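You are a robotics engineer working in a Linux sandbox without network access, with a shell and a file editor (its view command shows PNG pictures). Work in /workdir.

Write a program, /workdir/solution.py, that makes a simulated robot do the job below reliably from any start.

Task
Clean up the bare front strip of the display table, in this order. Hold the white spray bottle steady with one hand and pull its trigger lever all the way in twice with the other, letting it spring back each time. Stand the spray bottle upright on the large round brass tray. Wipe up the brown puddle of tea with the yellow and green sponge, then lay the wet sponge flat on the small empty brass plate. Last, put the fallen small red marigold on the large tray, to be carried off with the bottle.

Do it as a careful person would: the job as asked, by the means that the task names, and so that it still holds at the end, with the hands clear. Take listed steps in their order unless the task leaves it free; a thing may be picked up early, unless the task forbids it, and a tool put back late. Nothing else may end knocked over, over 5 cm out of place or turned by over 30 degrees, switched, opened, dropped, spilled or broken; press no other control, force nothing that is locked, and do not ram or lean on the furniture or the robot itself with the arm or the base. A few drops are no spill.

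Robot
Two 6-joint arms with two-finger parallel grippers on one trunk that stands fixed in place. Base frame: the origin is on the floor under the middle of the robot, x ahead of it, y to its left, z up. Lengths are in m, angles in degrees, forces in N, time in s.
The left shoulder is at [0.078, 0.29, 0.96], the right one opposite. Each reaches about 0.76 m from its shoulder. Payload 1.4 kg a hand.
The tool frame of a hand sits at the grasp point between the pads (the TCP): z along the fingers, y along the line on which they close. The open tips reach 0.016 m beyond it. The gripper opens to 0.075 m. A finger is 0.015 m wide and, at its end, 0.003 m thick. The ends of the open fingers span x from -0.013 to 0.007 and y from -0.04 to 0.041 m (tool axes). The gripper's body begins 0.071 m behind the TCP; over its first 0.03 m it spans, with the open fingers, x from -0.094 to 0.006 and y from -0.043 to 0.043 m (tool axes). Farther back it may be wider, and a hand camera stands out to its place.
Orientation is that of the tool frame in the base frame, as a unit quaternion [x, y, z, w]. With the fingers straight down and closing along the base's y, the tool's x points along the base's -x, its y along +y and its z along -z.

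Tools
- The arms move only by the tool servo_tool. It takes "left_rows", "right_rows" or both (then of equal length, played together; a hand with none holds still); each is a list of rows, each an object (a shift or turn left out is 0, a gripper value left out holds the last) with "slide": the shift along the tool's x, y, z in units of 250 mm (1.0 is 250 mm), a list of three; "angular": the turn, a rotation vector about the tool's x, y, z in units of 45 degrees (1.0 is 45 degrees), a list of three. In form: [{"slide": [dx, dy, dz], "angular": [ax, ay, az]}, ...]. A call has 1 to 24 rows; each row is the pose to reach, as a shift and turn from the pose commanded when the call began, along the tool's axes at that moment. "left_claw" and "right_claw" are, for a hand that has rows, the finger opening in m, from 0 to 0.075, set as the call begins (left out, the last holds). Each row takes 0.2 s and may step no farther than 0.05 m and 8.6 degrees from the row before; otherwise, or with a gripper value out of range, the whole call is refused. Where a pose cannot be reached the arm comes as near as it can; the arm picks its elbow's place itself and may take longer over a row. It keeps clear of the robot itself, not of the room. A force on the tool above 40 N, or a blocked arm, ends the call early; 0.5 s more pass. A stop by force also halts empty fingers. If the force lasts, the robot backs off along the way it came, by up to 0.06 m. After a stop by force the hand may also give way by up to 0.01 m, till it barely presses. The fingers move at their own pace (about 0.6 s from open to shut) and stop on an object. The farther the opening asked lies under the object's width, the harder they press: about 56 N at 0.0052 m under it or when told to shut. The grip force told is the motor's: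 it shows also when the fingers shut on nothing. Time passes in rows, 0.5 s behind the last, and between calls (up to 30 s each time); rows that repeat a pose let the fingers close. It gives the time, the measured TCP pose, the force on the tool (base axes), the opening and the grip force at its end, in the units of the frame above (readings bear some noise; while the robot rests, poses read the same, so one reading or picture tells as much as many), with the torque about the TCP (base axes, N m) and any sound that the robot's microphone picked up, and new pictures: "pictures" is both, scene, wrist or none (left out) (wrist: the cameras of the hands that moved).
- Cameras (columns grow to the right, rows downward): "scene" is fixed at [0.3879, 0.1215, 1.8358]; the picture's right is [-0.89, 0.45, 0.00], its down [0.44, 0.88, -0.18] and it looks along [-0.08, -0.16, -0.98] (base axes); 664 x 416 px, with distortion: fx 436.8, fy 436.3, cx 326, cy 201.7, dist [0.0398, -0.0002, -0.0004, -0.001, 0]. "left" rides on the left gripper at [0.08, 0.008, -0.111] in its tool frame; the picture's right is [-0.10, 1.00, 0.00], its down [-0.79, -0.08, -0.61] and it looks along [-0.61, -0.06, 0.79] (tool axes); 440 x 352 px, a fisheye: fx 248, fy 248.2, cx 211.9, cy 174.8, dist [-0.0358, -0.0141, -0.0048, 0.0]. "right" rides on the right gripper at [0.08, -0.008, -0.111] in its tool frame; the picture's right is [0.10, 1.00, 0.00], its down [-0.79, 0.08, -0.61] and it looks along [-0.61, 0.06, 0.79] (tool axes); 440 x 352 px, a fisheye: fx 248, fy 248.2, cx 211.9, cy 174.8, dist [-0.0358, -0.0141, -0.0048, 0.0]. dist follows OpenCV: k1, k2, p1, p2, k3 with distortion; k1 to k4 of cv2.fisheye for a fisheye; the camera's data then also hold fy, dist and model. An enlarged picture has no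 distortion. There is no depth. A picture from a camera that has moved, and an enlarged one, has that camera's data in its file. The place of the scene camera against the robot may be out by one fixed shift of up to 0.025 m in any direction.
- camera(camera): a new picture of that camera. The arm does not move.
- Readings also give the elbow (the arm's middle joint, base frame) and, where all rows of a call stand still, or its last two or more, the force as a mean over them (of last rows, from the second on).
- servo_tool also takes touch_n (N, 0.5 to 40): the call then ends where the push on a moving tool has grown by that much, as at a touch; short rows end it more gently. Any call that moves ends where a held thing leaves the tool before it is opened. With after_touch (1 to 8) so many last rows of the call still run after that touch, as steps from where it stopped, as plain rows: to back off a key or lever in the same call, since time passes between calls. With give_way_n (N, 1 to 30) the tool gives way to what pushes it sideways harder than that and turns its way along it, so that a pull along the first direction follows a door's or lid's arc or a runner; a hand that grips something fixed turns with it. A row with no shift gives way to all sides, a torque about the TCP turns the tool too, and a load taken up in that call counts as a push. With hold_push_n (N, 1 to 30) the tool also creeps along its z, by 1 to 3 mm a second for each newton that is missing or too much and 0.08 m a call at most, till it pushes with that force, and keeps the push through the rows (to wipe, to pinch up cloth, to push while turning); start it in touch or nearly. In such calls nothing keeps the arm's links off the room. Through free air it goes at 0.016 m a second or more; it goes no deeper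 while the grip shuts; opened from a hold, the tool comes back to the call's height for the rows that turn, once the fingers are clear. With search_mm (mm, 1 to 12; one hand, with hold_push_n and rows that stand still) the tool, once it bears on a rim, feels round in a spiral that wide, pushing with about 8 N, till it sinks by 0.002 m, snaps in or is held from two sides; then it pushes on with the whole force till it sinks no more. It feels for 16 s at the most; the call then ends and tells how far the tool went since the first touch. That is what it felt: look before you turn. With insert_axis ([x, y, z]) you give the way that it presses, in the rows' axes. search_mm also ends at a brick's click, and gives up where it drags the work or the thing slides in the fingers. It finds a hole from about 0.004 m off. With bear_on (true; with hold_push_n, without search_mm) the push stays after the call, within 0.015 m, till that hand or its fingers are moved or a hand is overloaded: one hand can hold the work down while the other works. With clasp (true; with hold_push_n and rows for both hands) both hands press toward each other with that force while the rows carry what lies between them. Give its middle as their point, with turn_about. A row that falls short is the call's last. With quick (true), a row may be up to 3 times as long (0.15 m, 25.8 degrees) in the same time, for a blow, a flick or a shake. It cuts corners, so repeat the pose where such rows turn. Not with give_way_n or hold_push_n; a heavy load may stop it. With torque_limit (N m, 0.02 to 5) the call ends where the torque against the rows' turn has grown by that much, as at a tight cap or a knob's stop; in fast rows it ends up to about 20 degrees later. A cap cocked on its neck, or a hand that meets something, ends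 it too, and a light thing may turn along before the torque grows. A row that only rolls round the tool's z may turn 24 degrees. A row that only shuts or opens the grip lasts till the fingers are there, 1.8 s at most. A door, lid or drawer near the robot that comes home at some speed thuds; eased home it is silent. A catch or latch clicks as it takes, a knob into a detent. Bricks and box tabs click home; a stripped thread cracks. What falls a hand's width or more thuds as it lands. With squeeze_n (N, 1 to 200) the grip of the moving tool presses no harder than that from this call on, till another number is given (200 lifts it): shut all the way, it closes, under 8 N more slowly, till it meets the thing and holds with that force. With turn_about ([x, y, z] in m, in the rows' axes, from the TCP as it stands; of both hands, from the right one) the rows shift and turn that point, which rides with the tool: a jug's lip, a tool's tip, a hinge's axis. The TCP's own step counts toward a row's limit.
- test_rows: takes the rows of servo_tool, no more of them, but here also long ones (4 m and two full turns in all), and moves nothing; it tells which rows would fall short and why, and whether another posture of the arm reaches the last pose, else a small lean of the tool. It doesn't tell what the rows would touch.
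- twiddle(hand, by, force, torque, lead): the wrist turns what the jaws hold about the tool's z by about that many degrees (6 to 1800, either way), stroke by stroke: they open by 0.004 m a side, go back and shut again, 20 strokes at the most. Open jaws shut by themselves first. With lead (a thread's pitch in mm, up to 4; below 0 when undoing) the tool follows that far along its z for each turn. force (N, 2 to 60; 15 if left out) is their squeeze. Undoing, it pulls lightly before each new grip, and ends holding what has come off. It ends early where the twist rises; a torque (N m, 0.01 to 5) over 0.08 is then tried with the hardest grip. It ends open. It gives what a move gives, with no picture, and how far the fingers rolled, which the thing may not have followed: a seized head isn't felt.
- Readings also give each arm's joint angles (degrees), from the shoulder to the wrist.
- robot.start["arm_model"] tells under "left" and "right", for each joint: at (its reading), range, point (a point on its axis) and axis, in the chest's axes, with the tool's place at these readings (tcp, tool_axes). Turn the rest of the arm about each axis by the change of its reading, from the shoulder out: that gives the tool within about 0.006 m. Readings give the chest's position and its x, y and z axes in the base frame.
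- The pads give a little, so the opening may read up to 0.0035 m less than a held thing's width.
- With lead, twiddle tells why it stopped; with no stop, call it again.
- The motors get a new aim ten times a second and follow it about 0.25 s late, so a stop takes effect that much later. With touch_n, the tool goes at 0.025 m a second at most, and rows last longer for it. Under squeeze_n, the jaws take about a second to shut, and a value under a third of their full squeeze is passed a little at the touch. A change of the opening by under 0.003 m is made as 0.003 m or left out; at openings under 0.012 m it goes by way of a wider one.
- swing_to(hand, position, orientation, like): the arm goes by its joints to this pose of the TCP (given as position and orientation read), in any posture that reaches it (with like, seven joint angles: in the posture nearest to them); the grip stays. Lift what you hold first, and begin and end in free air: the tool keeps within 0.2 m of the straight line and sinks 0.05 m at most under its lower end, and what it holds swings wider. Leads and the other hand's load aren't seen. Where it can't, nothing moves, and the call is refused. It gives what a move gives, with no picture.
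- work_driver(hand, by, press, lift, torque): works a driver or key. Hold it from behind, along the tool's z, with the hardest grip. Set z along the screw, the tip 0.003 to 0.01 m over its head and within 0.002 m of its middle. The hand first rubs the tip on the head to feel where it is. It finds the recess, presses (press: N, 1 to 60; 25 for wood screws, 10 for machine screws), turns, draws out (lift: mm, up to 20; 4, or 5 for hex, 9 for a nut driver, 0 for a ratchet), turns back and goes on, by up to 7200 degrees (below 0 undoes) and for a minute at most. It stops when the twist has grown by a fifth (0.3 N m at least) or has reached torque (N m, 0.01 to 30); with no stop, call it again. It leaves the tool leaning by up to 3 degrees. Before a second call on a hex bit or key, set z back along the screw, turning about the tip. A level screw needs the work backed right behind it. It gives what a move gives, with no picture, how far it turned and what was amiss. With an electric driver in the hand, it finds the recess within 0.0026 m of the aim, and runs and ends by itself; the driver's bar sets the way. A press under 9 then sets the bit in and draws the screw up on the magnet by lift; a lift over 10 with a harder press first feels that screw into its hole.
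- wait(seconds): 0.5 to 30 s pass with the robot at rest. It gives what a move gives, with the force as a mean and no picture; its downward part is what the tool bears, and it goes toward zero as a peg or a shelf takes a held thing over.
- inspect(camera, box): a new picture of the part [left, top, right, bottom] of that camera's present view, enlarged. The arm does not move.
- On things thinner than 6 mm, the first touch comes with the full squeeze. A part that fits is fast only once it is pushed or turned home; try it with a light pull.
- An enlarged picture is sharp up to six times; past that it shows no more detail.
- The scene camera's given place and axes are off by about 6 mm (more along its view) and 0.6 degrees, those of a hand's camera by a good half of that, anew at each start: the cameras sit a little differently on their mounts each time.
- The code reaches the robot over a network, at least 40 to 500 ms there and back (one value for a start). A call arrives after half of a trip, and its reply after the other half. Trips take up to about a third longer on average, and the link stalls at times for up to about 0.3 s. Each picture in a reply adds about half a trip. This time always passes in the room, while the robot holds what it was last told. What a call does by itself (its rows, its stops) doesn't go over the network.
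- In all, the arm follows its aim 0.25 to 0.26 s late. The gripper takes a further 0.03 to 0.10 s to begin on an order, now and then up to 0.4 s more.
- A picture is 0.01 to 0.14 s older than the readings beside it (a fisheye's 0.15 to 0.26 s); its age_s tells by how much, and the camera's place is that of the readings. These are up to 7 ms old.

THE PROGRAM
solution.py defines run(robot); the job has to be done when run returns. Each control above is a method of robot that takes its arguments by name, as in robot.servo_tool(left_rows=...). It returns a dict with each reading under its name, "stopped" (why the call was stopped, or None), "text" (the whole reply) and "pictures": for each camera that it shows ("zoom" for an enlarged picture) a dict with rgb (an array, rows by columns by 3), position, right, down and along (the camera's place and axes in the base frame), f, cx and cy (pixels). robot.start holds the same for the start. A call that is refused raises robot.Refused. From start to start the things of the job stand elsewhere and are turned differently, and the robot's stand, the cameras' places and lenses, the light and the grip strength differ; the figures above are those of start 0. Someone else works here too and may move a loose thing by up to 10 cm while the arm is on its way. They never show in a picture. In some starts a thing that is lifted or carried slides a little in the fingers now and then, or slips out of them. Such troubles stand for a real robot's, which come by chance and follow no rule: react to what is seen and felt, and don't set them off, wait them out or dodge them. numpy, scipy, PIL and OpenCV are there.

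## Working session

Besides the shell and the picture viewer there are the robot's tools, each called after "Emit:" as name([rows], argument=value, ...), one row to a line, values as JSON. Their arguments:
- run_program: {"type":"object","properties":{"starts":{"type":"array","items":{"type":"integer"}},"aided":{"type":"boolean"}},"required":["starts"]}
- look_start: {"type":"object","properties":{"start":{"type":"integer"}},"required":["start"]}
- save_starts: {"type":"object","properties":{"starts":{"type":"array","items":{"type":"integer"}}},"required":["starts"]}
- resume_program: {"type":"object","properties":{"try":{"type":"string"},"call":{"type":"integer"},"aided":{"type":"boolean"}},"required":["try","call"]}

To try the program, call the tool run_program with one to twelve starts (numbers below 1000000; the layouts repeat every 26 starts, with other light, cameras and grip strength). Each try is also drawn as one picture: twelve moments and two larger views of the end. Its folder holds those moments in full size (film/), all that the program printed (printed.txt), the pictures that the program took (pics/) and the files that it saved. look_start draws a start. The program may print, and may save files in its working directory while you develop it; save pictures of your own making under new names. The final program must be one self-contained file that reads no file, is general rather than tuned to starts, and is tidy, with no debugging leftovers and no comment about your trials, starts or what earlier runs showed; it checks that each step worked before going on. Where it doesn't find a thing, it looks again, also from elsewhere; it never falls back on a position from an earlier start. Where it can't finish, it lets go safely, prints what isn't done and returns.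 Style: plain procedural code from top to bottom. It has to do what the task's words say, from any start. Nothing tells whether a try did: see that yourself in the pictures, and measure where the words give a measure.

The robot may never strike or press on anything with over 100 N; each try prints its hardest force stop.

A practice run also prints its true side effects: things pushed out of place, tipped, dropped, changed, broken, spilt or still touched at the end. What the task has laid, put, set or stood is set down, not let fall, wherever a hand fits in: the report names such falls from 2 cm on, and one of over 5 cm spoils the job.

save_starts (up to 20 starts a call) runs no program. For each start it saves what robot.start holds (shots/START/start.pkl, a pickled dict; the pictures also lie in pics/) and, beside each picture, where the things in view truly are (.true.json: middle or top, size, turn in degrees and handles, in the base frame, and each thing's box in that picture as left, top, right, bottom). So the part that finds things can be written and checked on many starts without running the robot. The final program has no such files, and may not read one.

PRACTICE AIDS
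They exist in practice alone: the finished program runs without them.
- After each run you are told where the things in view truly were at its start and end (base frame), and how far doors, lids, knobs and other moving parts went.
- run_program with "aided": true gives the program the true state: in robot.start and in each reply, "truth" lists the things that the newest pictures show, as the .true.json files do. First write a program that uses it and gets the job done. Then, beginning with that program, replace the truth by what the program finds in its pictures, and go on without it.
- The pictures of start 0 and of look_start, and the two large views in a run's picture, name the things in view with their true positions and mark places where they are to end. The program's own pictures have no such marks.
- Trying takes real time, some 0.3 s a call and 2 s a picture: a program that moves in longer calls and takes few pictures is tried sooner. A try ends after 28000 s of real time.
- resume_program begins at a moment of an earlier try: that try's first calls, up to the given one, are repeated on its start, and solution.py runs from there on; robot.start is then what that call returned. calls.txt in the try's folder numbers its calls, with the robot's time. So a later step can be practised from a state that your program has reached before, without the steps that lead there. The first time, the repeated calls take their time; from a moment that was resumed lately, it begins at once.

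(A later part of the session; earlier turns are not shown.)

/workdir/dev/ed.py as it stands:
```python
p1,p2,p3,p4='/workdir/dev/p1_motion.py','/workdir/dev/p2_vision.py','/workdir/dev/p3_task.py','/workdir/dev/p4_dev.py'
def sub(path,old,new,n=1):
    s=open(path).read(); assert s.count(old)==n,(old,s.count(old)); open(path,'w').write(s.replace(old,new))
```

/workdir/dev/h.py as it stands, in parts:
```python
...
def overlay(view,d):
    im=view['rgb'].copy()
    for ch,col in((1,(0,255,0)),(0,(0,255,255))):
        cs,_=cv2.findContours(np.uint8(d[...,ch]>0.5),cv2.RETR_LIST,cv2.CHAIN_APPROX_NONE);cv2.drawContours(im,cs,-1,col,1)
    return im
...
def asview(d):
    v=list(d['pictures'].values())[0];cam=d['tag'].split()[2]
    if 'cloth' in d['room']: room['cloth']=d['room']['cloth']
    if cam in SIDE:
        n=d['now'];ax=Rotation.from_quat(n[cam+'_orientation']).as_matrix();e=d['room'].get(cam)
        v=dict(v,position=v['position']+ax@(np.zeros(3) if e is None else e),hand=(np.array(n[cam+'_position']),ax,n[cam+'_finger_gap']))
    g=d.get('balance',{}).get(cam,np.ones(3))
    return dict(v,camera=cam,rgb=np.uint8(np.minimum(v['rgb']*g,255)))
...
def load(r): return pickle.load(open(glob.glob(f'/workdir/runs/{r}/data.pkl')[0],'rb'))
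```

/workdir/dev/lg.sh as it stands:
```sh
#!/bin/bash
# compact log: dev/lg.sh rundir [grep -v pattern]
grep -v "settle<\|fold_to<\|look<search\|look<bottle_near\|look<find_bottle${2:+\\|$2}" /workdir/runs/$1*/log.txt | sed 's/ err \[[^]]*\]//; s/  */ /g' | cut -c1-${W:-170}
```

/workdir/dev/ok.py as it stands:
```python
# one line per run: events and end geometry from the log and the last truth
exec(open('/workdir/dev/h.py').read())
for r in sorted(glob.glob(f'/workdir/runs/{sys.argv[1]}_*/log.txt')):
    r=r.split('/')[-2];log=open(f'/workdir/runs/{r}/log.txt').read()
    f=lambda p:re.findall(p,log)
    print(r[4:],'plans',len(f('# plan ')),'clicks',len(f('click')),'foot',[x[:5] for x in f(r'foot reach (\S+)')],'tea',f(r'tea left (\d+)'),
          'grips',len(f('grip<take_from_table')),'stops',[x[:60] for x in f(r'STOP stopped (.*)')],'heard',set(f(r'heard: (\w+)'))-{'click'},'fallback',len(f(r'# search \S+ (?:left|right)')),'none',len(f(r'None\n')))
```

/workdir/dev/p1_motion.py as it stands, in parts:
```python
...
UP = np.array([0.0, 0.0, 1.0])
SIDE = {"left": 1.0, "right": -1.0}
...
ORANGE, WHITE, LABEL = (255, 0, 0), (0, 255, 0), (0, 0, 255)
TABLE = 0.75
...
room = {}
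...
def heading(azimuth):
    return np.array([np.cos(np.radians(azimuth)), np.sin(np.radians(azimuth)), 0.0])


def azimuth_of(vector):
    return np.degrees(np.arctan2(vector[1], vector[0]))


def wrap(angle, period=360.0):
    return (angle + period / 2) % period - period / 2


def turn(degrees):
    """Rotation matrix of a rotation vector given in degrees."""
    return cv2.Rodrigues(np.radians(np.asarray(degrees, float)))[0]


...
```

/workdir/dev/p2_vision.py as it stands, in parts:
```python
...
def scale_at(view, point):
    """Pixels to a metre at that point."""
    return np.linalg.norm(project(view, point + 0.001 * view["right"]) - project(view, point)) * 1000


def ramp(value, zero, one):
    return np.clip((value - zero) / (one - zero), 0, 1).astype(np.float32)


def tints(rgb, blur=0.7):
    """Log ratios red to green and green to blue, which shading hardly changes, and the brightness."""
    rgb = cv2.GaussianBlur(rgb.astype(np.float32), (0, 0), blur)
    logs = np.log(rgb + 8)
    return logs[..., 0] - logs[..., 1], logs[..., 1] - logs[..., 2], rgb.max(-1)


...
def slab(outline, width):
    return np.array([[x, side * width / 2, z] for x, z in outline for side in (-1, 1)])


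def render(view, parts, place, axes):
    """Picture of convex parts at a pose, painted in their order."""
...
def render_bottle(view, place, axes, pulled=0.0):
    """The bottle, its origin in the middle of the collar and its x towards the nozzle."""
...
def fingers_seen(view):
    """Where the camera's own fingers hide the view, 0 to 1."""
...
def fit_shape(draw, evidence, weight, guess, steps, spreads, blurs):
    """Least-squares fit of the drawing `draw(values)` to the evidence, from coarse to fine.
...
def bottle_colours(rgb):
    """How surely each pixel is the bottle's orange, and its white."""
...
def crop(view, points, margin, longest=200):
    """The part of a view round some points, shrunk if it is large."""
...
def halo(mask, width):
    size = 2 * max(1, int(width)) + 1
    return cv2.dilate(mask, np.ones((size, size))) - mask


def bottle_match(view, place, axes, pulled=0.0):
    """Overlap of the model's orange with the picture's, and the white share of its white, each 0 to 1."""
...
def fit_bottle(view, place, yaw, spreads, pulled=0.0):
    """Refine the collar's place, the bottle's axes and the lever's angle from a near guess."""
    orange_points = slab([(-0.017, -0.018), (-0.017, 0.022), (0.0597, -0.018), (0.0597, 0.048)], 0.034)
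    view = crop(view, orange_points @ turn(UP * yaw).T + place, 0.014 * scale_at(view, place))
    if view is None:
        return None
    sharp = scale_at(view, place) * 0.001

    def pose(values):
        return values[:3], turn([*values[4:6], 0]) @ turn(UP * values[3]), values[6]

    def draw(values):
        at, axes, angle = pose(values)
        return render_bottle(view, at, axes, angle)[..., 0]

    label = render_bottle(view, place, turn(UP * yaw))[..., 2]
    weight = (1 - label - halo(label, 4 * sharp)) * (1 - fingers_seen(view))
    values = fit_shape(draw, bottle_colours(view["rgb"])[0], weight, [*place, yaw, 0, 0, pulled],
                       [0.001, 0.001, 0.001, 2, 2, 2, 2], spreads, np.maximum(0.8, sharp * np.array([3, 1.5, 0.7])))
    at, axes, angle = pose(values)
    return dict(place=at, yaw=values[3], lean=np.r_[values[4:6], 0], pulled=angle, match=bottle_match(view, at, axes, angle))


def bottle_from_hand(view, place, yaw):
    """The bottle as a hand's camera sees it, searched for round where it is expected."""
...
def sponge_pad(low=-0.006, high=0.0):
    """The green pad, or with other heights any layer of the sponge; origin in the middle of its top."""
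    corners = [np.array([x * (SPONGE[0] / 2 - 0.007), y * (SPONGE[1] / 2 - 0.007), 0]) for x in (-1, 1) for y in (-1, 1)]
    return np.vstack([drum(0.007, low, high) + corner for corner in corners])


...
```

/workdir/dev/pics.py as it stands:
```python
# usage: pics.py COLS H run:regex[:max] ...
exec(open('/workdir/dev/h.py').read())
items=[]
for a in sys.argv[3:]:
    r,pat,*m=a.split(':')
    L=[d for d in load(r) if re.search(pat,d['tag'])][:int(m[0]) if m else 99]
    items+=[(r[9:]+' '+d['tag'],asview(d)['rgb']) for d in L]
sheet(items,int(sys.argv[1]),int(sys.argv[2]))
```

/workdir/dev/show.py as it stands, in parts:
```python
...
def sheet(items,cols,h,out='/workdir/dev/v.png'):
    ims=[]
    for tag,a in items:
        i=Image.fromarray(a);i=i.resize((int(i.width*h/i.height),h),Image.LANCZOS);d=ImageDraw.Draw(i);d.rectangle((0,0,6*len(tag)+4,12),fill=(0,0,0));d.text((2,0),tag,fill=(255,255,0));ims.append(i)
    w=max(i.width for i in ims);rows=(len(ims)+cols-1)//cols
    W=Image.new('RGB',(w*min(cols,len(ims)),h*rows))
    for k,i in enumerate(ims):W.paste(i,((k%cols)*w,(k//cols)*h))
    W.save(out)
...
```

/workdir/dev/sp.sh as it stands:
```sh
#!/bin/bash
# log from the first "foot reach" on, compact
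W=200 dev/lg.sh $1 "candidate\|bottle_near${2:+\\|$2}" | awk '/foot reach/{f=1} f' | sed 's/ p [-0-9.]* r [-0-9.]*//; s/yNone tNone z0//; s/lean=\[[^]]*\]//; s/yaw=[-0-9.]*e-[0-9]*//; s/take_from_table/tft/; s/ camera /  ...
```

```bash
cd /workdir && python3 dev/ok.py 023
```

```text
start115 plans 2 clicks 2 foot ['0.093', '0.093'] tea ['0'] grips 2 stops [] heard set() fallback 0 none 0
start122 plans 1 clicks 2 foot ['0.070', '0.070'] tea ['0'] grips 2 stops [] heard set() fallback 0 none 0
start123 plans 1 clicks 2 foot ['0.054', '0.054'] tea ['0'] grips 2 stops [] heard set() fallback 0 none 0
start124 plans 2 clicks 2 foot ['0.077', '0.077'] tea ['316', '0'] grips 2 stops [] heard set() fallback 0 none 0
start125 plans 1 clicks 2 foot ['0.054', '0.054'] tea ['0'] grips 2 stops [] heard set() fallback 0 none 0
start126 plans 1 clicks 2 foot ['0.060', '0.059'] tea ['0'] grips 2 stops [] heard set() fallback 0 none 0
start127 plans 1 clicks 2 foot ['0.063', '0.063'] tea ['0'] grips 2 stops [] heard set() fallback 0 none 2
start128 plans 2 clicks 2 foot ['0.057', '0.057'] tea ['0'] grips 2 stops [] heard set() fallback 0 none 5
start129 plans 2 clicks 2 foot ['0.064', '0.064'] tea ['0'] grips 2 stops [] heard set() fallback 0 none 0
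```

```bash
cd /workdir && cat > dev/t20.py <<'EOF'
exec(open('/workdir/dev/h.py').read())
items=[]
for r in sorted(glob.glob('/workdir/runs/02[123]*/data.pkl'))[::2]:
    r=r.split('/')[-2]
    L=[d for d in load(r) if 'camera scene carry_to_tray' in d['tag']]
    d=L[-1];v=asview(d);n=d['now']
    c=crop(v,np.array([n['left_position']])-[0,0,.08],70,400)
    items.append((r[9:],cv2.resize(c['rgb'],None,fx=2,fy=2,interpolation=cv2.INTER_CUBIC)))
sheet(items,6,260)
EOF
python3 dev/t20.py; grep -h "None" runs/023_start128/log.txt runs/023_start127/log.txt | grep "#" | cut -c1-100; grep -h "# plan\|bottle_near left" runs/023_start115/log.txt | cut -c1-130
```

```text
   # near None
   # near None
   # near None
   # tray near None [0.5016 0.2492 0.77  ]
   # search find_marigold scene None
   # search find_marigold scene None
   # tray near None [0.4361 0.3279 0.77  ]
   # search find_marigold scene None
   # search find_marigold scene None
   # plan (left -4.457 25)
   # bottle_near left {place=[ 0.572  -0.0745  1.0043] yaw=1.32 lean=[-6.9 -2.4] match=(0.8681 0.7623)}
   # bottle_near left {place=[ 0.5416 -0.0724  1.0089] yaw=3.128 lean=[ -9.5 -12.7] match=(0.7892 0.658)}
   # bottle_near left {place=[ 0.5243 -0.0763  1.014 ] yaw=0.2301 lean=[ -9.5 -14.3] match=(0.8085 0.6271)}
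   # bottle_near left {place=[ 0.5114 -0.0776  1.017 ] yaw=-0.3353 lean=[-11.  -14.9] match=(0.7585 0.5992)}
   # plan (left -4.431 25)
   # bottle_near left {place=[ 0.5644 -0.0725  1.0041] yaw=3.527 lean=[-6.3 -2.4] match=(0.8194 0.7152)}
   # bottle_near left {place=[ 0.5399 -0.0766  1.0089] yaw=1.539 lean=[ -9.7 -12.2] match=(0.8041 0.6916)}
   # bottle_near left {place=[ 0.5258 -0.0749  1.0122] yaw=0.9011 lean=[ -7.2 -12.8] match=(0.7477 0.6544)}
```

View /workdir/dev/v.png

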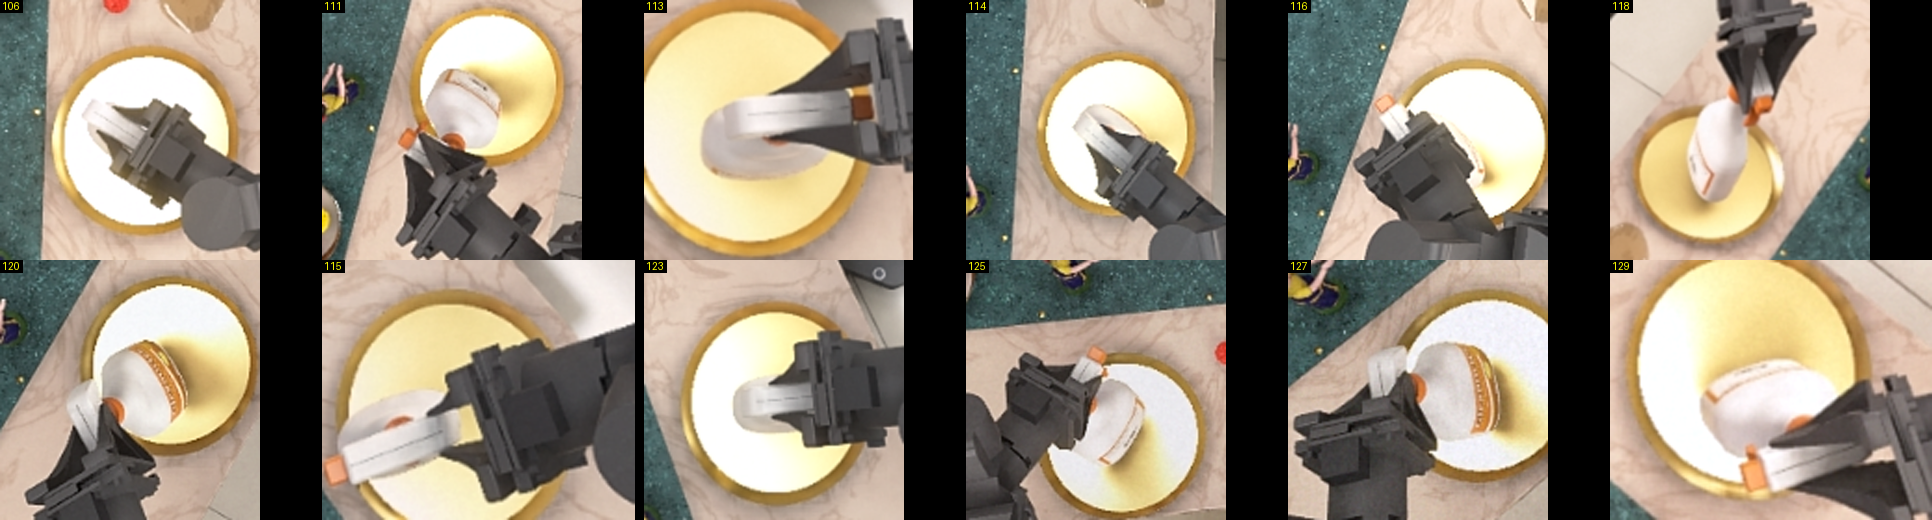

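```bash
cd /workdir && cat > dev/t21.py <<'EOF'
exec(open('/workdir/dev/h.py').read())
items=[]
for r,ks in (('023_start115',(0,1,2)),('022_start119',(0,1)),('023_start129',(2,)),):
    log=open(f'/workdir/runs/{r}/log.txt').read()
    F=re.findall(r'bottle_near left \{place=\[(.*?)\] yaw=(\S+) lean=\[(.*?)\]',log)
    L=[d for d in load(r) if 'inspect left bottle_near' in d['tag']]
    for k in ks:
        if k>=len(L): continue
        v=asview(L[k]);p=np.array(F[k][0].split(),float);yaw=float(F[k][1]);lean=np.array(F[k][2].split()+[0],float)
        im=overlay(v,render_bottle(v,p,turn(lean)@turn(UP*yaw)))
        o,w=bottle_colours(v['rgb'])
        items+=[(f'{r[9:]} {k}',im),('',np.uint8(np.dstack([o,w*.6,w*.6])*255))]
sheet(items,6,300)
EOF
python3 dev/t21.py
```

```text
(no output)
```

View /workdir/dev/v.png

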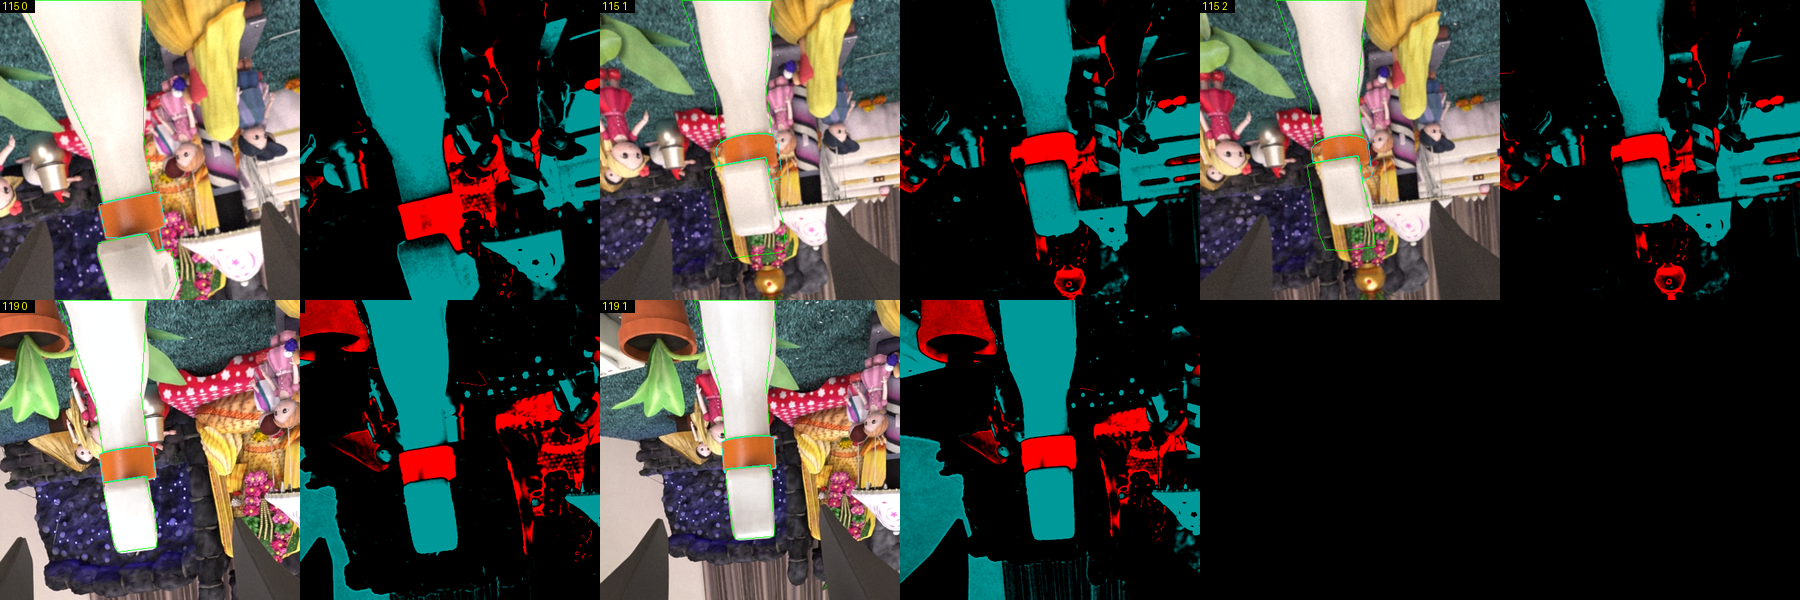

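```bash
cd /workdir && cat > dev/t22.py <<'EOF'
exec(open('/workdir/dev/h.py').read())
def fit2(view, place, yaw, spreads, wo, wi, ww, pulled=0.0):
    pts = slab([(-0.04, -0.05), (-0.04, 0.051), (0.0597, -0.018), (0.0597, 0.051)], 0.034)
    view = crop(view, pts @ turn(UP * yaw).T + place, 0.014 * scale_at(view, place))
    sharp = scale_at(view, place) * 0.001
    def pose(values): return values[:3], turn([*values[4:6], 0]) @ turn(UP * values[3]), values[6]
    def draw(values):
        at, axes, angle = pose(values)
        return render_bottle(view, at, axes, angle)[..., :2]
    label = render_bottle(view, place, turn(UP * yaw))[..., 2]
    ev=np.dstack(bottle_colours(view["rgb"]))
    weight = ((1 - label - halo(label, 4 * sharp)) * (1 - fingers_seen(view)))[...,None]*np.float32((1-ev)*[1,wi]+ev*[wo,ww])
    values = fit_shape(draw, ev, weight, [*place, yaw, 0, 0, pulled],[0.001, 0.001, 0.001, 2, 2, 2, 2], spreads, np.maximum(0.8, sharp * np.array([3, 1.5, 0.7])))
    at, axes, angle = pose(values)
    return dict(place=at, yaw=values[3], lean=np.r_[values[4:6], 0], pulled=angle, match=bottle_match(view, at, axes, angle))
from multiprocessing import Pool
def job(r):
    log=open(f'/workdir/runs/{r}/log.txt').read();out=[]
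    F=re.findall(r'bottle_near left \{place=\[(.*?)\] yaw=(\S+) lean=\[(.*?)\]',log)
    L=[d for d in load(r) if 'inspect left bottle_near' in d['tag']]
    for k in range(min(len(L),len(F),3 if '115' in r else 2)):
        v=asview(L[k]);p=np.array(F[k][0].split(),float);yaw=float(F[k][1]);h=v['hand'][1][:,2];az=azimuth_of(h)
        o=''
        for w in ((.5,.7,.25),(.7,.7,.35)):
            f=fit2(v,p,yaw,[.02,.02,.02,3,3,3,.05],*w)
            o+=f" {np.int32(np.round((f['place']-p)@turn(UP*az)*1000))}{np.int32(np.round(f['lean'][:2]))}".replace('  ',' ').replace('[ ','[')
        out.append(f"{np.int32(np.round(np.array(F[k][2].split(),float)))}>{o} {f['match'][0]:.2f} {f['match'][1]:.2f}")
    return r[9:]+(' back ' if abs(wrap(yaw-az))<90 else ' front ')+' || '.join(out)
with Pool(4) as P:
    for o in P.map(job,[r.split('/')[-2] for r in sorted(glob.glob('/workdir/runs/02[123]*/data.pkl'))]): print(o)
EOF
nproc; time python3 dev/t22.py
```

```text
2
106 front [ 4 -4]> [-1 0 -1][5 -4] [-1 -1 -1][5 -4] 0.83 0.83 || [ 5 -3]> [0 0 1][3 -4] [-1 0 0][3 -4] 0.81 0.83
109 front [11  4]> [-2 0 1][10 4] [-3 1 0][11 4] 0.82 0.77 || [4 2]> [-2 0 -1][6 3] [-3 0 -1][6 3] 0.88 0.78
111 back [-2 -2]> [-5 0 0][-3 -2] [-8 0 0][-2 -2] 0.86 0.97 || [-2 -1]> [-2 0 1][-2 -3] [-4 0 0][-2 -2] 0.87 0.98
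112 back [4 1]> [5 1 -1][5 3] [0 1 0][5 2] 0.89 0.97 || [5 1]> [2 0 0][5 3] [1 0 0][5 2] 0.90 0.98
113 front [-1  7]> [3 0 0][-1 7] [2 0 0][-1 8] 0.92 0.76 || [-1  6]> [2 0 0][-1 6] [2 0 0][-1 6] 0.90 0.73
14 back [ 0 -2]> [-13  1 -1][0 -2] [-15  1  0][-2 -2] 0.82 0.94 || [ 0 -2]> [-10  0 -1][2 -1] [-23  0 -1][-2 -1] 0.80 0.92
114 front [7 2]> [-1 0 0][7 2] [-2 0 0][7 2] 0.88 0.77 || [7 2]> [-1 0 0][5 2] [-2 0 0][5 3] 0.84 0.76
115 back [-6 -2]> [9 -2 1][-8 -2] [6 -2 1][-8 -2] 0.87 0.86 || [ -9 -12]> [44 1 -8][-8 1] [38 1 -7][-8 -1] 0.85 0.90 || [-7 -2]> [9 -2 2][-8 -3] [7 -2 1][-8 -3] 0.87 0.84
116 back [ 6 -4]> [25 2 -3][6 1] [21 1 -3][6 0] 0.87 0.96 || [5 0]> [8 -1 -1][6 2] [6 0 -1][6 1] 0.88 0.96
117 back [ 0 -2]> [-15  2  1][0 -1] [-19  3  1][-1 -1] 0.84 0.92 || [ 0 -2]> [-8 1 0][1 -1] [-22  1  2][-4 -2] 0.82 0.88
118 back [ 2 -2]> [-10  1  1][2 -2] [-23  2  2][0 -2] 0.85 0.97 || [ 2 -3]> [-7 1 0][2 -2] [-18  2  2][-1 -2] 0.80 0.94
119 back [-3  0]> [0 0 0][-2 1] [-2 0 0][-2 1] 0.91 0.97 || [-3  0]> [3 0 -1][-3 1] [1 0 0][-3 1] 0.92 0.96
120 front [10  7]> [-1 -1 -1][12 6] [-3 -1 -1][12 7] 0.82 0.60 || [6 4]> [-1 0 -1][7 3] [-1 0 -1][7 4] 0.88 0.57
121 front [2 9]> [3 -2 -1][3 10] [1 -2 -1][2 10] 0.82 0.72 || [3 6]> [1 -1 0][3 6] [1 -1 0][3 6] 0.86 0.68
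115 back [-7 -2]> [6 -1 1][-8 -2] [4 -1 1][-8 -2] 0.88 0.87 || [-10 -13]> [45 1 -9][-8 0] [40 1 -8][-8 -1] 0.86 0.90 || [-10 -14]> [61  1 -10][-8 0] [56  2 -10][-8 -1] 0.86 0.91
122 front [ 6 10]> [1 0 0][6 10] [0 0 -1][6 11] 0.84 0.72 || [5 6]> [0 0 0][5 6] [0 0 0][5 6] 0.93 0.69
123 front [ 7 -6]> [-1 -1 1][4 -7] [-1 -1 1][5 -7] 0.87 0.78 || [ 6 -6]> [-1 0 0][5 -7] [-1 0 0][5 -7] 0.89 0.76
124 front [0 7]> [-3 -1 1][-1 6] [-2 -1 1][-1 6] 0.91 0.79 || [0 7]> [0 0 0][-1 7] [0 0 0][-1 7] 0.92 0.77
125 back [1 1]> [-9 0 1][2 1] [-15  1  2][1 0] 0.81 0.89 || [1 0]> [-5 0 0][3 0] [-8 0 1][1 0] 0.87 0.83
126 back [0 1]> [-9 1 1][-1 3] [-20  1  2][-3 2] 0.84 0.94 || [-1  1]> [-5 0 0][0 2] [-10  0  1][-2 1] 0.87 0.94
127 front [12  3]> [-2 0 0][12 2] [-2 0 0][12 2] 0.85 0.72 || [7 2]> [-2 0 0][8 2] [-3 0 0][7 2] 0.90 0.76
128 front [1 4]> [0 0 0][2 5] [0 0 0][1 5] 0.93 0.84 || [1 4]> [0 0 0][1 4] [0 0 0][1 4] 0.93 0.81
129 back [0 0]> [7 0 -1][1 2] [2 0 0][1 2] 0.93 0.94 || [1 0]> [-1 0 0][2 0] [-2 0 1][0 0] 0.87 0.93
real	0m10.413s
user	0m18.307s
sys	0m1.318s
```

```bash
cd /workdir && python3 - <<'EOF'
s=open('dev/t22.py').read()
s=s.replace("((.5,.7,.25),(.7,.7,.35))","((.7,.7,0),(1,1,0),(.7,.7,.12),(.5,.5,.08))")
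s=s.replace('''o+=f" {np.int32(np.round((f['place']-p)@turn(UP*az)*1000))}{np.int32(np.round(f['lean'][:2]))}".replace('  ',' ').replace('[ ','[')''','''o+=f" {(f['place']-p)@heading(az)*1000:3.0f}"''')
s=s.replace('''f"{np.int32(np.round(np.array(F[k][2].split(),float)))}>{o} {f['match'][0]:.2f} {f['match'][1]:.2f}"''','''f"old{(p-np.array(F[0][0].split(),float))@heading(az)*1000:3.0f} >{o}"''')
s=s.replace("Pool(4)","Pool(2)")
open('dev/t22.py','w').write(s)
EOF
python3 dev/t22.py
```

```text
106 front old  0 >  -1  -3  -1   2 || old -2 >  -0  -2  -0   1
109 front old  0 >  -1  -6  -1   1 || old -7 >  -2  -4  -2  -1
111 back old  0 >   1  -2  -3   1 || old -4 >   1  -1  -1   2
112 back old  0 >   9   7   8  10 || old -7 >   5   3   4   6
113 front old  0 >   2  -0   2   3 || old -1 >   2   1   2   2
14 back old  0 >   5  -3  -6   6 || old  8 >   3  -8  -1   4
114 front old  0 >  -2  -4  -2   1 || old  2 >  -1  -2  -1   1
115 back old  0 >   8   3   8   9 || old-28 >  46  44  45  44 || old -1 >   8   5   7   8
116 back old  0 >  26  26  25  24 || old 15 >   8   9   8   8
117 back old  0 >   3  -6  -2   3 || old -5 >   3  -2   2   4
118 back old  0 >  -1  -7  -2   3 || old -6 >   0  -5  -2   2
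119 back old  0 >   6   3   5   5 || old -3 >   6   6   5   6
120 front old  0 >  -2  -7  -2   0 || old -4 >  -1  -3  -1   1
121 front old  0 >   2  -1   2   3 || old -6 >   1  -1   1   2
115 back old  0 >   4   2   6   6 || old-30 >  45  45  45  46 || old-47 >  61  61  60  59
122 front old  0 >   2  -3   0   1 || old -7 >  -0  -1  -0   0
123 front old  0 >  -2  -3  -2   1 || old -3 >  -0  -2  -1   1
124 front old  0 >  -2  -3  -2  -2 || old -7 >   0  -1   0   1
125 back old  0 >   4  -2  -3   2 || old -0 >   4  -1   2   3
126 back old  0 >   1   0  -2  -0 || old -3 >   3   3  -0   1
127 front old  0 >  -1  -5  -1   2 || old -1 >  -2  -3  -2  -0
128 front old  0 >   0  -0   0   1 || old -2 >   1  -0   0   1
129 back old  0 >   8   9   7   8 || old  2 >   6   5   5   6
```

```bash
cd /workdir && python3 - <<'EOF'
exec(open('/workdir/dev/ed.py').read())
import shutil;shutil.copy(p2,'/workdir/dev/p2_before.py')
sub(p2,'''    orange_points = slab([(-0.017, -0.018), (-0.017, 0.022), (0.0597, -0.018), (0.0597, 0.048)], 0.034)
    view = crop(view, orange_points @ turn(UP * yaw).T + place, 0.014 * scale_at(view, place))
''','''    top = slab([(-0.04, -0.04), (-0.04, 0.051), (0.0597, -0.018), (0.0597, 0.051)], 0.034)
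    view = crop(view, top @ turn(UP * yaw).T + place, 0.014 * scale_at(view, place))
''')
sub(p2,'''        return render_bottle(view, at, axes, angle)[..., 0]

    label = render_bottle(view, place, turn(UP * yaw))[..., 2]
    weight = (1 - label - halo(label, 4 * sharp)) * (1 - fingers_seen(view))
    values = fit_shape(draw, bottle_colours(view["rgb"])[0], weight, [*place, yaw, 0, 0, pulled],
''','''        return render_bottle(view, at, axes, angle)[..., :2]

    orange, white = bottle_colours(view["rgb"])
    label = render_bottle(view, place, turn(UP * yaw))[..., 2]
    shown = (1 - label - halo(label, 4 * sharp)) * (1 - fingers_seen(view))
    coloured = (1 - white) * ramp(tints(view["rgb"])[2], 110, 140)
    weight = np.dstack([shown * (1 - 0.25 * orange), shown * 0.7 * coloured])
    values = fit_shape(draw, np.dstack([orange, white]), weight, [*place, yaw, 0, 0, pulled],
''')
sub(p2,'''    """Refine the collar's place, the bottle's axes and the lever's angle from a near guess."""''','''    """Refine the collar's place, the bottle's axes and the lever's angle from a near guess.

    The orange parts lead; the white ones only have to keep off what is coloured, since white and grey lie all round."""''')
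EOF
cat > dev/t22.py <<'EOF'
exec(open('/workdir/dev/h.py').read())
from multiprocessing import Pool
def job(r):
    log=open(f'/workdir/runs/{r}/log.txt').read();out=[]
    for hand in SIDE:
        F=re.findall(r'bottle_near '+hand+r' \{place=\[(.*?)\] yaw=(\S+) lean=\[(.*?)\]',log)
        L=[d for d in load(r) if f'inspect {hand} bottle_near' in d['tag']]
        for k in range(min(len(L),len(F),2 if hand=='left' else 3)):
            v=asview(L[k]);p=np.array(F[k][0].split(),float);yaw=float(F[k][1]);az=azimuth_of(v['hand'][1][:,2])
            f=bottle_from_hand(v,p,yaw)
            out.append(('| ' if k==0 else '')+','.join(f'{x:.0f}' for x in (f['place']-p)@turn(UP*az)*1000)+f"({f['match'][0]:.2f})".replace('0.','.'))
    return r[9:]+' '+' '.join(out).replace('-0','0')
with Pool(2) as P:
    for o in P.map(job,[r.split('/')[-2] for r in sorted(glob.glob('/workdir/runs/02[123]*/data.pkl'))]): print(o)
EOF
python3 dev/t22.py
```

```text
106 | -1,0,0(.84) -1,0,0(.82) | 2,0,1(.87) 0,0,0(.86) 1,0,1(.86)
109 | -2,0,-1(.83) -2,0,0(.88) | 1,0,1(.89) 1,0,1(.88) 0,0,0(.86)
111 | 0,0,0(.88) 1,0,0(.88) | 2,0,1(.82) 1,0,1(.89) 1,0,1(.87)
112 | 6,0,-1(.92) 3,0,-1(.92) | 1,0,1(.90) 1,0,1(.89) 1,0,0(.87)
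113 | 0,0,0(.92) 0,0,0(.91) | 0,0,-1(.87) -1,0,0(.89) 1,0,1(.80)
14 | 5,0,0(.85) 2,0,0(.86) | 1,0,1(.77) 1,0,1(.79) 1,0,0(.74)
114 | -1,0,0(.88) -1,0,0(.84) | 0,0,0(.85) 1,0,1(.83) 1,0,1(.81)
115 | 6,-2,1(.87) 41,1,-7(.85) | 0,0,1(.86) 1,0,1(.89) 1,0,1(.86)
116 | 25,1,-3(.87) 7,0,-1(.88) | 2,1,2(.85) 1,0,1(.88) 0,0,0(.85)
117 | 4,-1,-1(.90) 3,0,-1(.90) | 1,0,1(.88) 1,0,0(.90) 1,0,1(.87)
118 | -1,0,0(.92) -1,0,0(.88) | 1,0,0(.81) 0,0,0(.78) 1,0,1(.77)
119 | 2,0,-1(.93) 4,0,-1(.93) | 1,0,1(.90) 1,0,1(.87) 0,0,1(.86)
120 | -2,-1,-1(.82) -1,0,0(.89) | 1,0,1(.88) 3,0,2(.86) 1,0,1(.86)
121 | 1,-1,-1(.81) 1,0,0(.87) | 2,0,1(.89) 0,0,0(.88) 1,0,1(.87)
115 | 3,-1,0(.86) 44,1,-8(.85) | -2,0,1(.88) 1,0,1(.88) 0,0,0(.88)
122 | 1,0,-1(.84) 0,0,0(.93) | 4,0,3(.87) 1,0,2(.85) 1,0,1(.84)
123 | 0,0,0(.87) 0,0,0(.88) | 1,0,0(.90) 1,0,1(.88) 1,0,0(.86)
124 | 0,0,0(.89) 0,0,0(.93) | -1,0,0(.87) 0,0,0(.92) 1,0,1(.90)
125 | 1,0,-1(.89) 4,0,-2(.91) | 4,0,2(.85) 1,0,1(.84) 2,0,1(.81)
126 | 2,0,-1(.94) 2,0,-1(.94) | 1,0,1(.87) 1,0,1(.88) 0,0,0(.87)
127 | -2,0,0(.85) -2,0,0(.90) | 1,0,1(.88) 1,0,1(.88) 0,0,0(.86)
128 | 0,0,0(.94) 0,0,0(.93) | 0,0,0(.87) 1,1,0(.86) 0,0,0(.89)
129 | 5,0,-1(.92) 3,0,0(.87) | 1,0,0(.90) 3,0,-1(.93) 1,0,1(.89)
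```

```bash
cd /workdir && dev/sp.sh 023_start128 "wipe\|trail\|search find_tray\|search <lambda\|grip<let_go" | sed -n 20,70p | cut -c1-130; python3 dev/pics.py 5 280 '023_start128:camera left take_from_table:4' '023_start128:camera left carry_marigold' '023_start127:camera left carry_marigold' '023_start128:camera right take_from_table'; cat dev/t11.py
```

```text
 # near {[ 0.4382 -0.0942 0.7819] yaw=39.48 match=0.8453}
119 look<tft right T:spong [0.44, -0.096, 0.766] 
 # near None
 # search find_sponge scene {[ 0.4421 -0.0912 0.782 ] yaw=40.05 match=0.8813}
 # search find_plate scene {[ 0.4752 -0.281 0.766 ] match=0.9231}
 # search find_marigold scene {[0.654 0.0182 0.762 ] match=0.774}
125 look<tft right T:spong [0.44, -0.096, 0.766] 
 # near {[ 0.4379 -0.0935 0.7815] yaw=39.7 match=0.8366}
128 look<tft right T:spong [0.44, -0.096, 0.766] 
 # near {[ 0.4368 -0.093 0.7724] yaw=37.32 match=0.7062}
 # shift right [-0.0052 -0.0018 -0. ]
135 note<tft right T:spong [0.44, -0.096, 0.766] 
136 grip<tft r n10 at [ 0.4405 -0.0917 0.7673] sag [ 6 1 20] az 37.2 F [-7.4, -3.8, 15.4] gap 0.0514 8.1
139 note<tft right T:spong [0.439, -0.097, 0.794] 
150 look<tea_left scene T:spong [0.473, -0.282, 0.802] 
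 # tea left 0
153 look<centre_on_plate right T:spong [0.472, -0.283, 0.8] 
 # plate near {[ 0.476 -0.2864 0.7665] match=0.9393}
156 look<centre_on_plate right T:spong [0.48, -0.287, 0.794] 
 # plate near {[ 0.4759 -0.2861 0.766 ] match=0.9429}
159 set_down<do_sponge r n3 at [ 0.4782 -0.2859 0.7718] sag [3 0 6] az 2.7 F [1.2, -0.8, 3.4] gap 0.0509 6.1
160 note<set_down scene T:spong [0.481, -0.287, 0.77] 
162 let_go<set_down r n5 at [ 0.454 -0.2879 0.8438] sag [-2 -1 -4] az 2.8 F [0.8, 0.7, -4.8] gap 0.0749 0.3
 # search find_sponge scene {[ 0.4829 -0.2838 0.782 ] yaw=5.643 match=0.8535}
 # search find_plate scene {[ 0.4758 -0.2813 0.766 ] match=0.9054}
 # search find_marigold scene {[0.654 0.0182 0.762 ] match=0.7725}
173 look<tft left T:red m [0.65, 0.013, 0.762] y-105.0 t0 z0.75
 # near {[0.6596 0.0071 0.7602] match=0.8892}
176 look<tft left T:red m [0.65, 0.013, 0.762] y-105.0 t0 z0.75
 # near {[0.6597 0.0062 0.7624] match=0.8502}
 # shift left [ 0.0057 -0.012 0. ]
183 note<tft left T:red m [0.65, 0.013, 0.762] y-105.0 t0 z0.75
184 grip<tft l n10 at [0.6608 0.005 0.7685] sag [ 2 -7 7] az -25.9 F [-1.4, 0.6, 1.3] gap 0.023 5.3
187 note<tft left T:red m [0.645, 0.016, 0.789] y-103.0 t1 z0.777
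 # route (([0.4484 0.1333 0.77 ] 60) ([0.4784 0.1853 0.77 ] 60)) 0.03556
190 look<carry_marigold left T:red m [0.447, 0.125, 0.801] y-17.0 t2 z0.788
 # tray near None [0.5016 0.2492 0.77 ]
195 set_down<do_marigold l n2 at [0.4789 0.1849 0.7719] sag [ 0 -4 4] az 59.7 F [-6.2, 5.3, 2.7] gap 0.023 4.9
196 note<set_down scene T:red m [0.473, 0.176, 0.769] y-17.0 t1 z0.756
198 let_go<set_down l n5 at [0.4647 0.1681 0.84 ] sag [-3 -1 -7] az 59.6 F [-2.1, 3.9, -1.7] gap 0.0559 0.1
 # search find_marigold scene None
 # search find_marigold scene {[0.4749 0.1837 0.762 ] match=0.839}
 # foot reach 0.05756
 # search find_sponge scene {[ 0.4829 -0.2838 0.782 ] yaw=5.544 match=0.8524}
 # search find_plate scene {[ 0.4758 -0.2813 0.766 ] match=0.9053}
 # search find_marigold scene None
 # search find_marigold scene {[0.4749 0.1837 0.762 ] match=0.8354}
exec(open('/workdir/dev/h.py').read())
import os
from multiprocessing import Pool
def job(a):
    s,cast=a
    S=pickle.load(open(f'/workdir/shots/{s}/start.pkl','rb'));v=S['pictures']['scene']
    room['cloth']=c0=find_cloth(v)['place'][0]
    if cast[0]:
        g=np.exp([cast[0],0,-cast[1]])*colour_gains(v);g=g/g.min()*cast[2]
        v=dict(v,rgb=np.uint8(np.where(v['rgb'].min(-1,keepdims=True)>250,255,np.clip(v['rgb']*g,0,255))))
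    c=find_cloth(v)
    if c is None or abs(c['place'][0]-c0)>.01: return f'{s} {cast} nocloth'
    room['cloth']=c['place'][0]
    v=dict(v,rgb=np.uint8(np.minimum(v['rgb']*colour_gains(v),255)))
    T=truth(s);t=T['spray bottle'];p=np.array(t['centre'])
    g=bottle_from_above(v)
    d=[k for k,(pl,y) in enumerate(g) if np.linalg.norm((pl-p)[:2])<0.04 and abs(wrap(y-t['yaw'],180))<20]
    out=[]
    if d[:1]!=[0]: out.append(f'rank {d[:1]}')
    for k,(pl,y) in enumerate(g[:4]):
        f=fit_bottle(v,pl,y,[.01,.01,1e-4,15,.01,.01,.01])
        if not f: continue
        good=np.linalg.norm((f['place']-p)[:2])<0.04 and abs(wrap(f['yaw']-t['yaw'],180))<10
        if d and k==d[0] and (f['match'][0]<.5 or f['match'][1]<.8): out.append(f'true {np.array(f["match"])}')
        if not good and f['match'][0]>.5 and f['match'][1]>.6: out.append(f'false {np.array(f["match"])}')
    for name,find in (('sponge',find_sponge),('large brass tray',find_tray),('empty brass plate',find_plate),('red marigold',find_marigold)):
        if name not in T: continue
        f=find(v)
        if f and np.linalg.norm((f['place']-T[name]['centre'])[:2])>.04: out.append('WRONG '+name)
        if not f: out.append('no '+name.split()[-1])
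    return f'{s} {cast} '+'; '.join(out) if out else None
if __name__=='__main__':
    print(list(truth(0)))
    with Pool(os.cpu_count()) as P:
        for cast in ((0,0,1),(-.12,-.1,.92),(.11,.09,.85)):
            print(' | '.join(r.replace(str(cast),'') for r in P.map(job,[(s,cast) for s in range(40)]) if r),'\n')
```

View /workdir/dev/v.png

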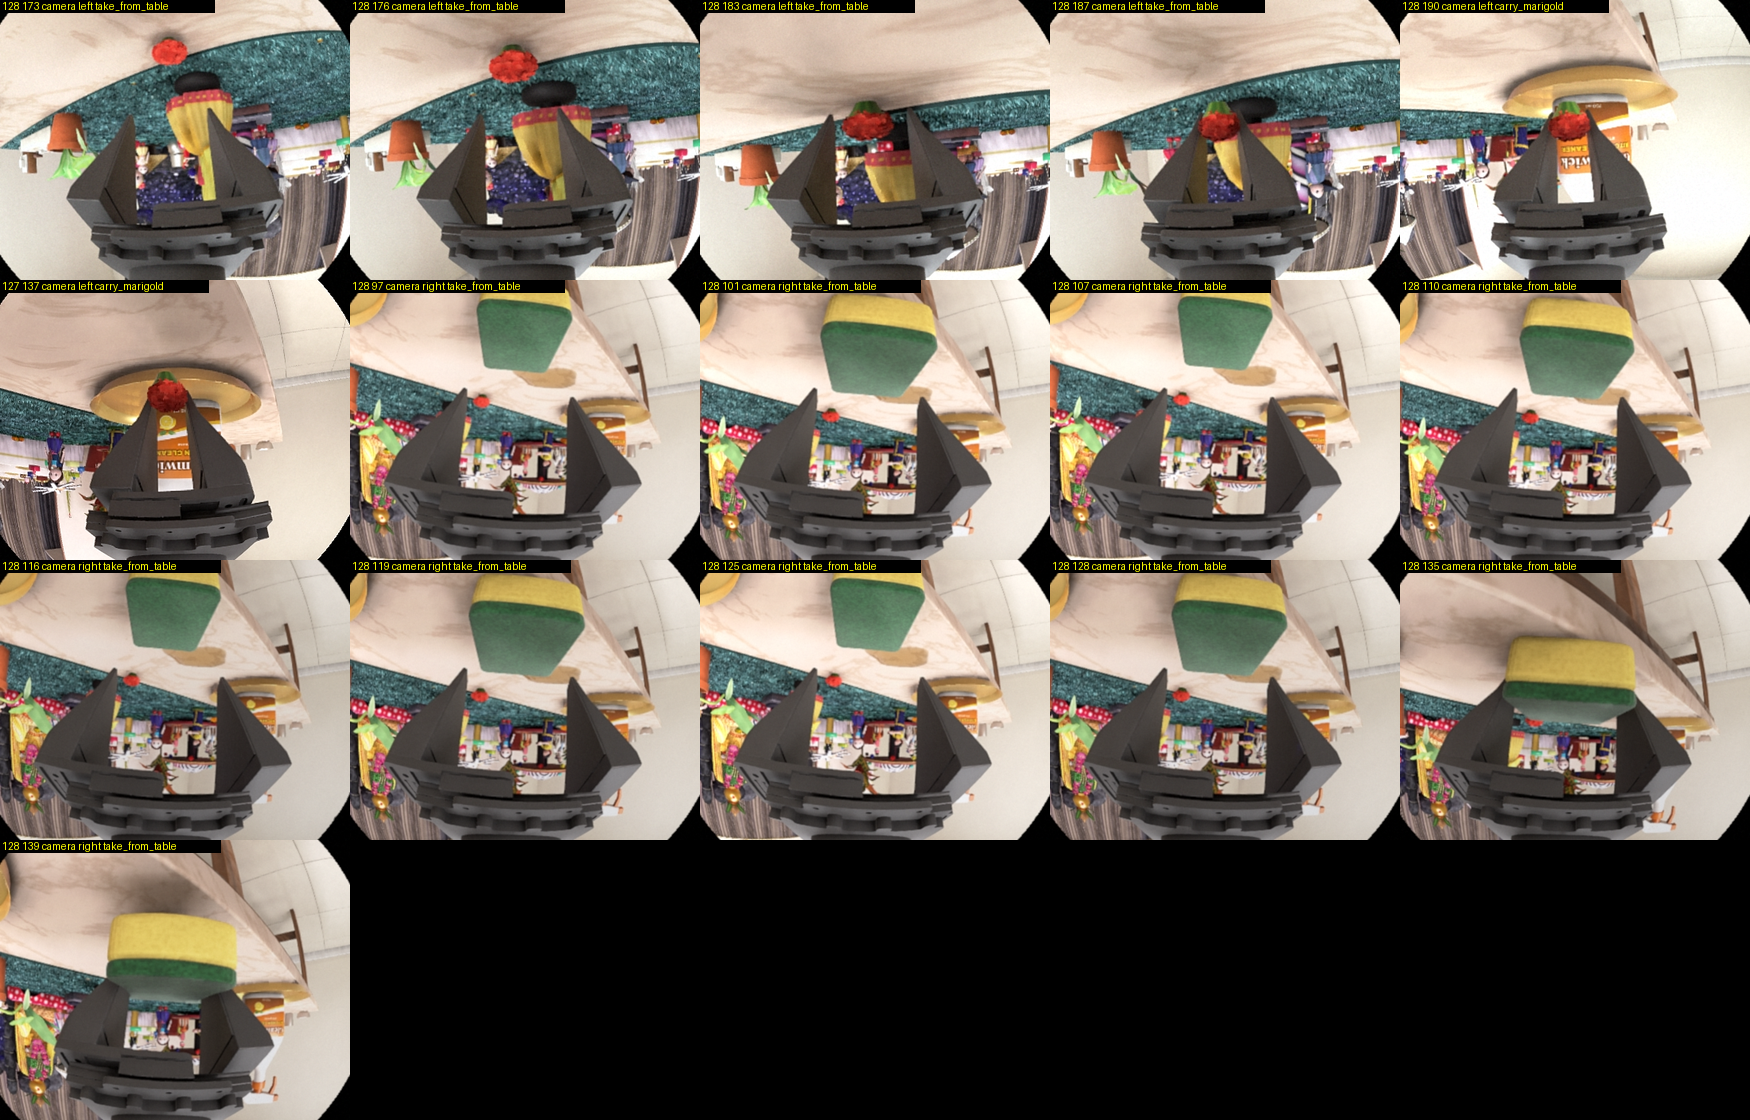

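```bash
cd /workdir && cat > dev/t23.py <<'EOF'
exec(open('/workdir/dev/h.py').read())
for r in [r.split('/')[-2] for r in sorted(glob.glob('/workdir/runs/02[123]*/data.pkl'))]:
    log=open(f'/workdir/runs/{r}/log.txt').read()
    F=re.findall(r'(\d+) look<take_from_table camera right.*\n +# near \{place=\[(.*?)\] yaw=(\S+) lean=\[(.*?)\] match=(\S+)\}',log)
    if not F: continue
    n,p,yaw,lean,m=F[-1]
    v=asview([d for d in load(r) if d['tag'].startswith(n+' ')][0])
    p=np.array(p.split(),float)
    mask=render(v,[(sponge_pad()*[.75,.7,0],WHITE)],p,turn(UP*float(yaw)))[...,1]>.9
    w,y,b=tints(v['rgb'])
    cl=(render(v,[(np.array([[room['cloth']+dx,yy,TABLE] for dx in (.02,.05) for yy in np.linspace(-.3,.1,9)]),WHITE)],0,np.eye(3))[...,1]>.9)&(fingers_seen(v)==0)&(w<-.1)
    P=lambda a,m:' '.join(f'{x:.2f}' for x in np.percentile(a[m],[5,50,95])) if m.any() else ''
    print(r[9:],m[:4],'| w',P(w,mask),'y',P(y,mask),'| cloth w',P(w,cl),'y',P(y,cl))
EOF
python3 dev/t23.py | sed 's/0\././g'
```

```text
106 .86 | w -.36 -.29 -.24 y .22 .26 .32 | cloth w -.38 -.32 -.20 y -.01 .00 .06
109 .97 | w -.47 -.39 -.32 y .25 .32 .37 | cloth w -.43 -.37 -.23 y -.02 -.01 .03
111 .95 | w -.44 -.36 -.29 y .24 .29 .34 | cloth w -.40 -.35 -.29 y -.03 -.01 .01
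112 .95 | w -.44 -.37 -.28 y .23 .29 .35 | cloth w -.41 -.34 -.19 y -.01 .01 .05
113 .85 | w -.37 -.30 -.25 y .18 .25 .29 | cloth w -.40 -.34 -.18 y -.03 -.02 .03
14 .97 | w -.48 -.40 -.34 y .27 .31 .36 | cloth w -.37 -.31 -.12 y -.01 .01 .06
114 .96 | w -.47 -.38 -.31 y .26 .30 .36 | cloth w -.42 -.35 -.22 y -.02 -.01 .03
115 .95 | w -.45 -.37 -.28 y .25 .30 .35 | cloth w -.39 -.34 -.25 y -.02 -.00 .01
116 .96 | w -.45 -.36 -.30 y .24 .32 .38 | cloth w -.38 -.33 -.18 y -.02 -.00 .04
117 .94 | w -.43 -.35 -.27 y .24 .30 .35 | cloth w -.39 -.33 -.26 y -.03 -.01 .03
118 .97 | w -.51 -.44 -.39 y .24 .27 .32 | cloth w -.38 -.32 -.12 y -.04 -.02 .02
119 .95 | w -.43 -.34 -.29 y .29 .34 .39 | cloth w -.40 -.33 -.23 y .02 .04 .07
120 .91 | w -.40 -.31 -.27 y .29 .33 .38 | cloth w -.34 -.30 -.19 y -.00 .02 .06
121 .95 | w -.44 -.36 -.29 y .29 .32 .37 | cloth w -.36 -.31 -.14 y .01 .03 .08
115 .96 | w -.45 -.38 -.28 y .25 .30 .34 | cloth w -.39 -.33 -.24 y -.01 -.00 .02
122 .95 | w -.43 -.36 -.28 y .25 .31 .35 | cloth w -.35 -.30 -.17 y -.02 .00 .04
123 .96 | w -.46 -.36 -.30 y .27 .30 .36 | cloth w -.40 -.34 -.28 y -.01 .00 .03
124 .85 | w -.37 -.31 -.22 y .20 .24 .29 | cloth w -.43 -.35 -.25 y -.03 -.01 .01
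125 .91 | w -.41 -.33 -.25 y .31 .35 .40 | cloth w -.32 -.30 -.25 y .03 .04 .06
126 .94 | w -.43 -.35 -.27 y .28 .33 .38 | cloth w -.35 -.31 -.19 y -.00 .02 .09
127 .95 | w -.43 -.34 -.30 y .26 .31 .36 | cloth w -.38 -.34 -.20 y -.01 .00 .05
128 .70 | w -.46 -.25 -.20 y .17 .22 .38 | cloth w -.34 -.30 -.22 y -.02 -.00 .02
129 .90 | w -.39 -.32 -.25 y .25 .31 .35 | cloth w -.34 -.30 -.25 y -.02 .00 .03
```

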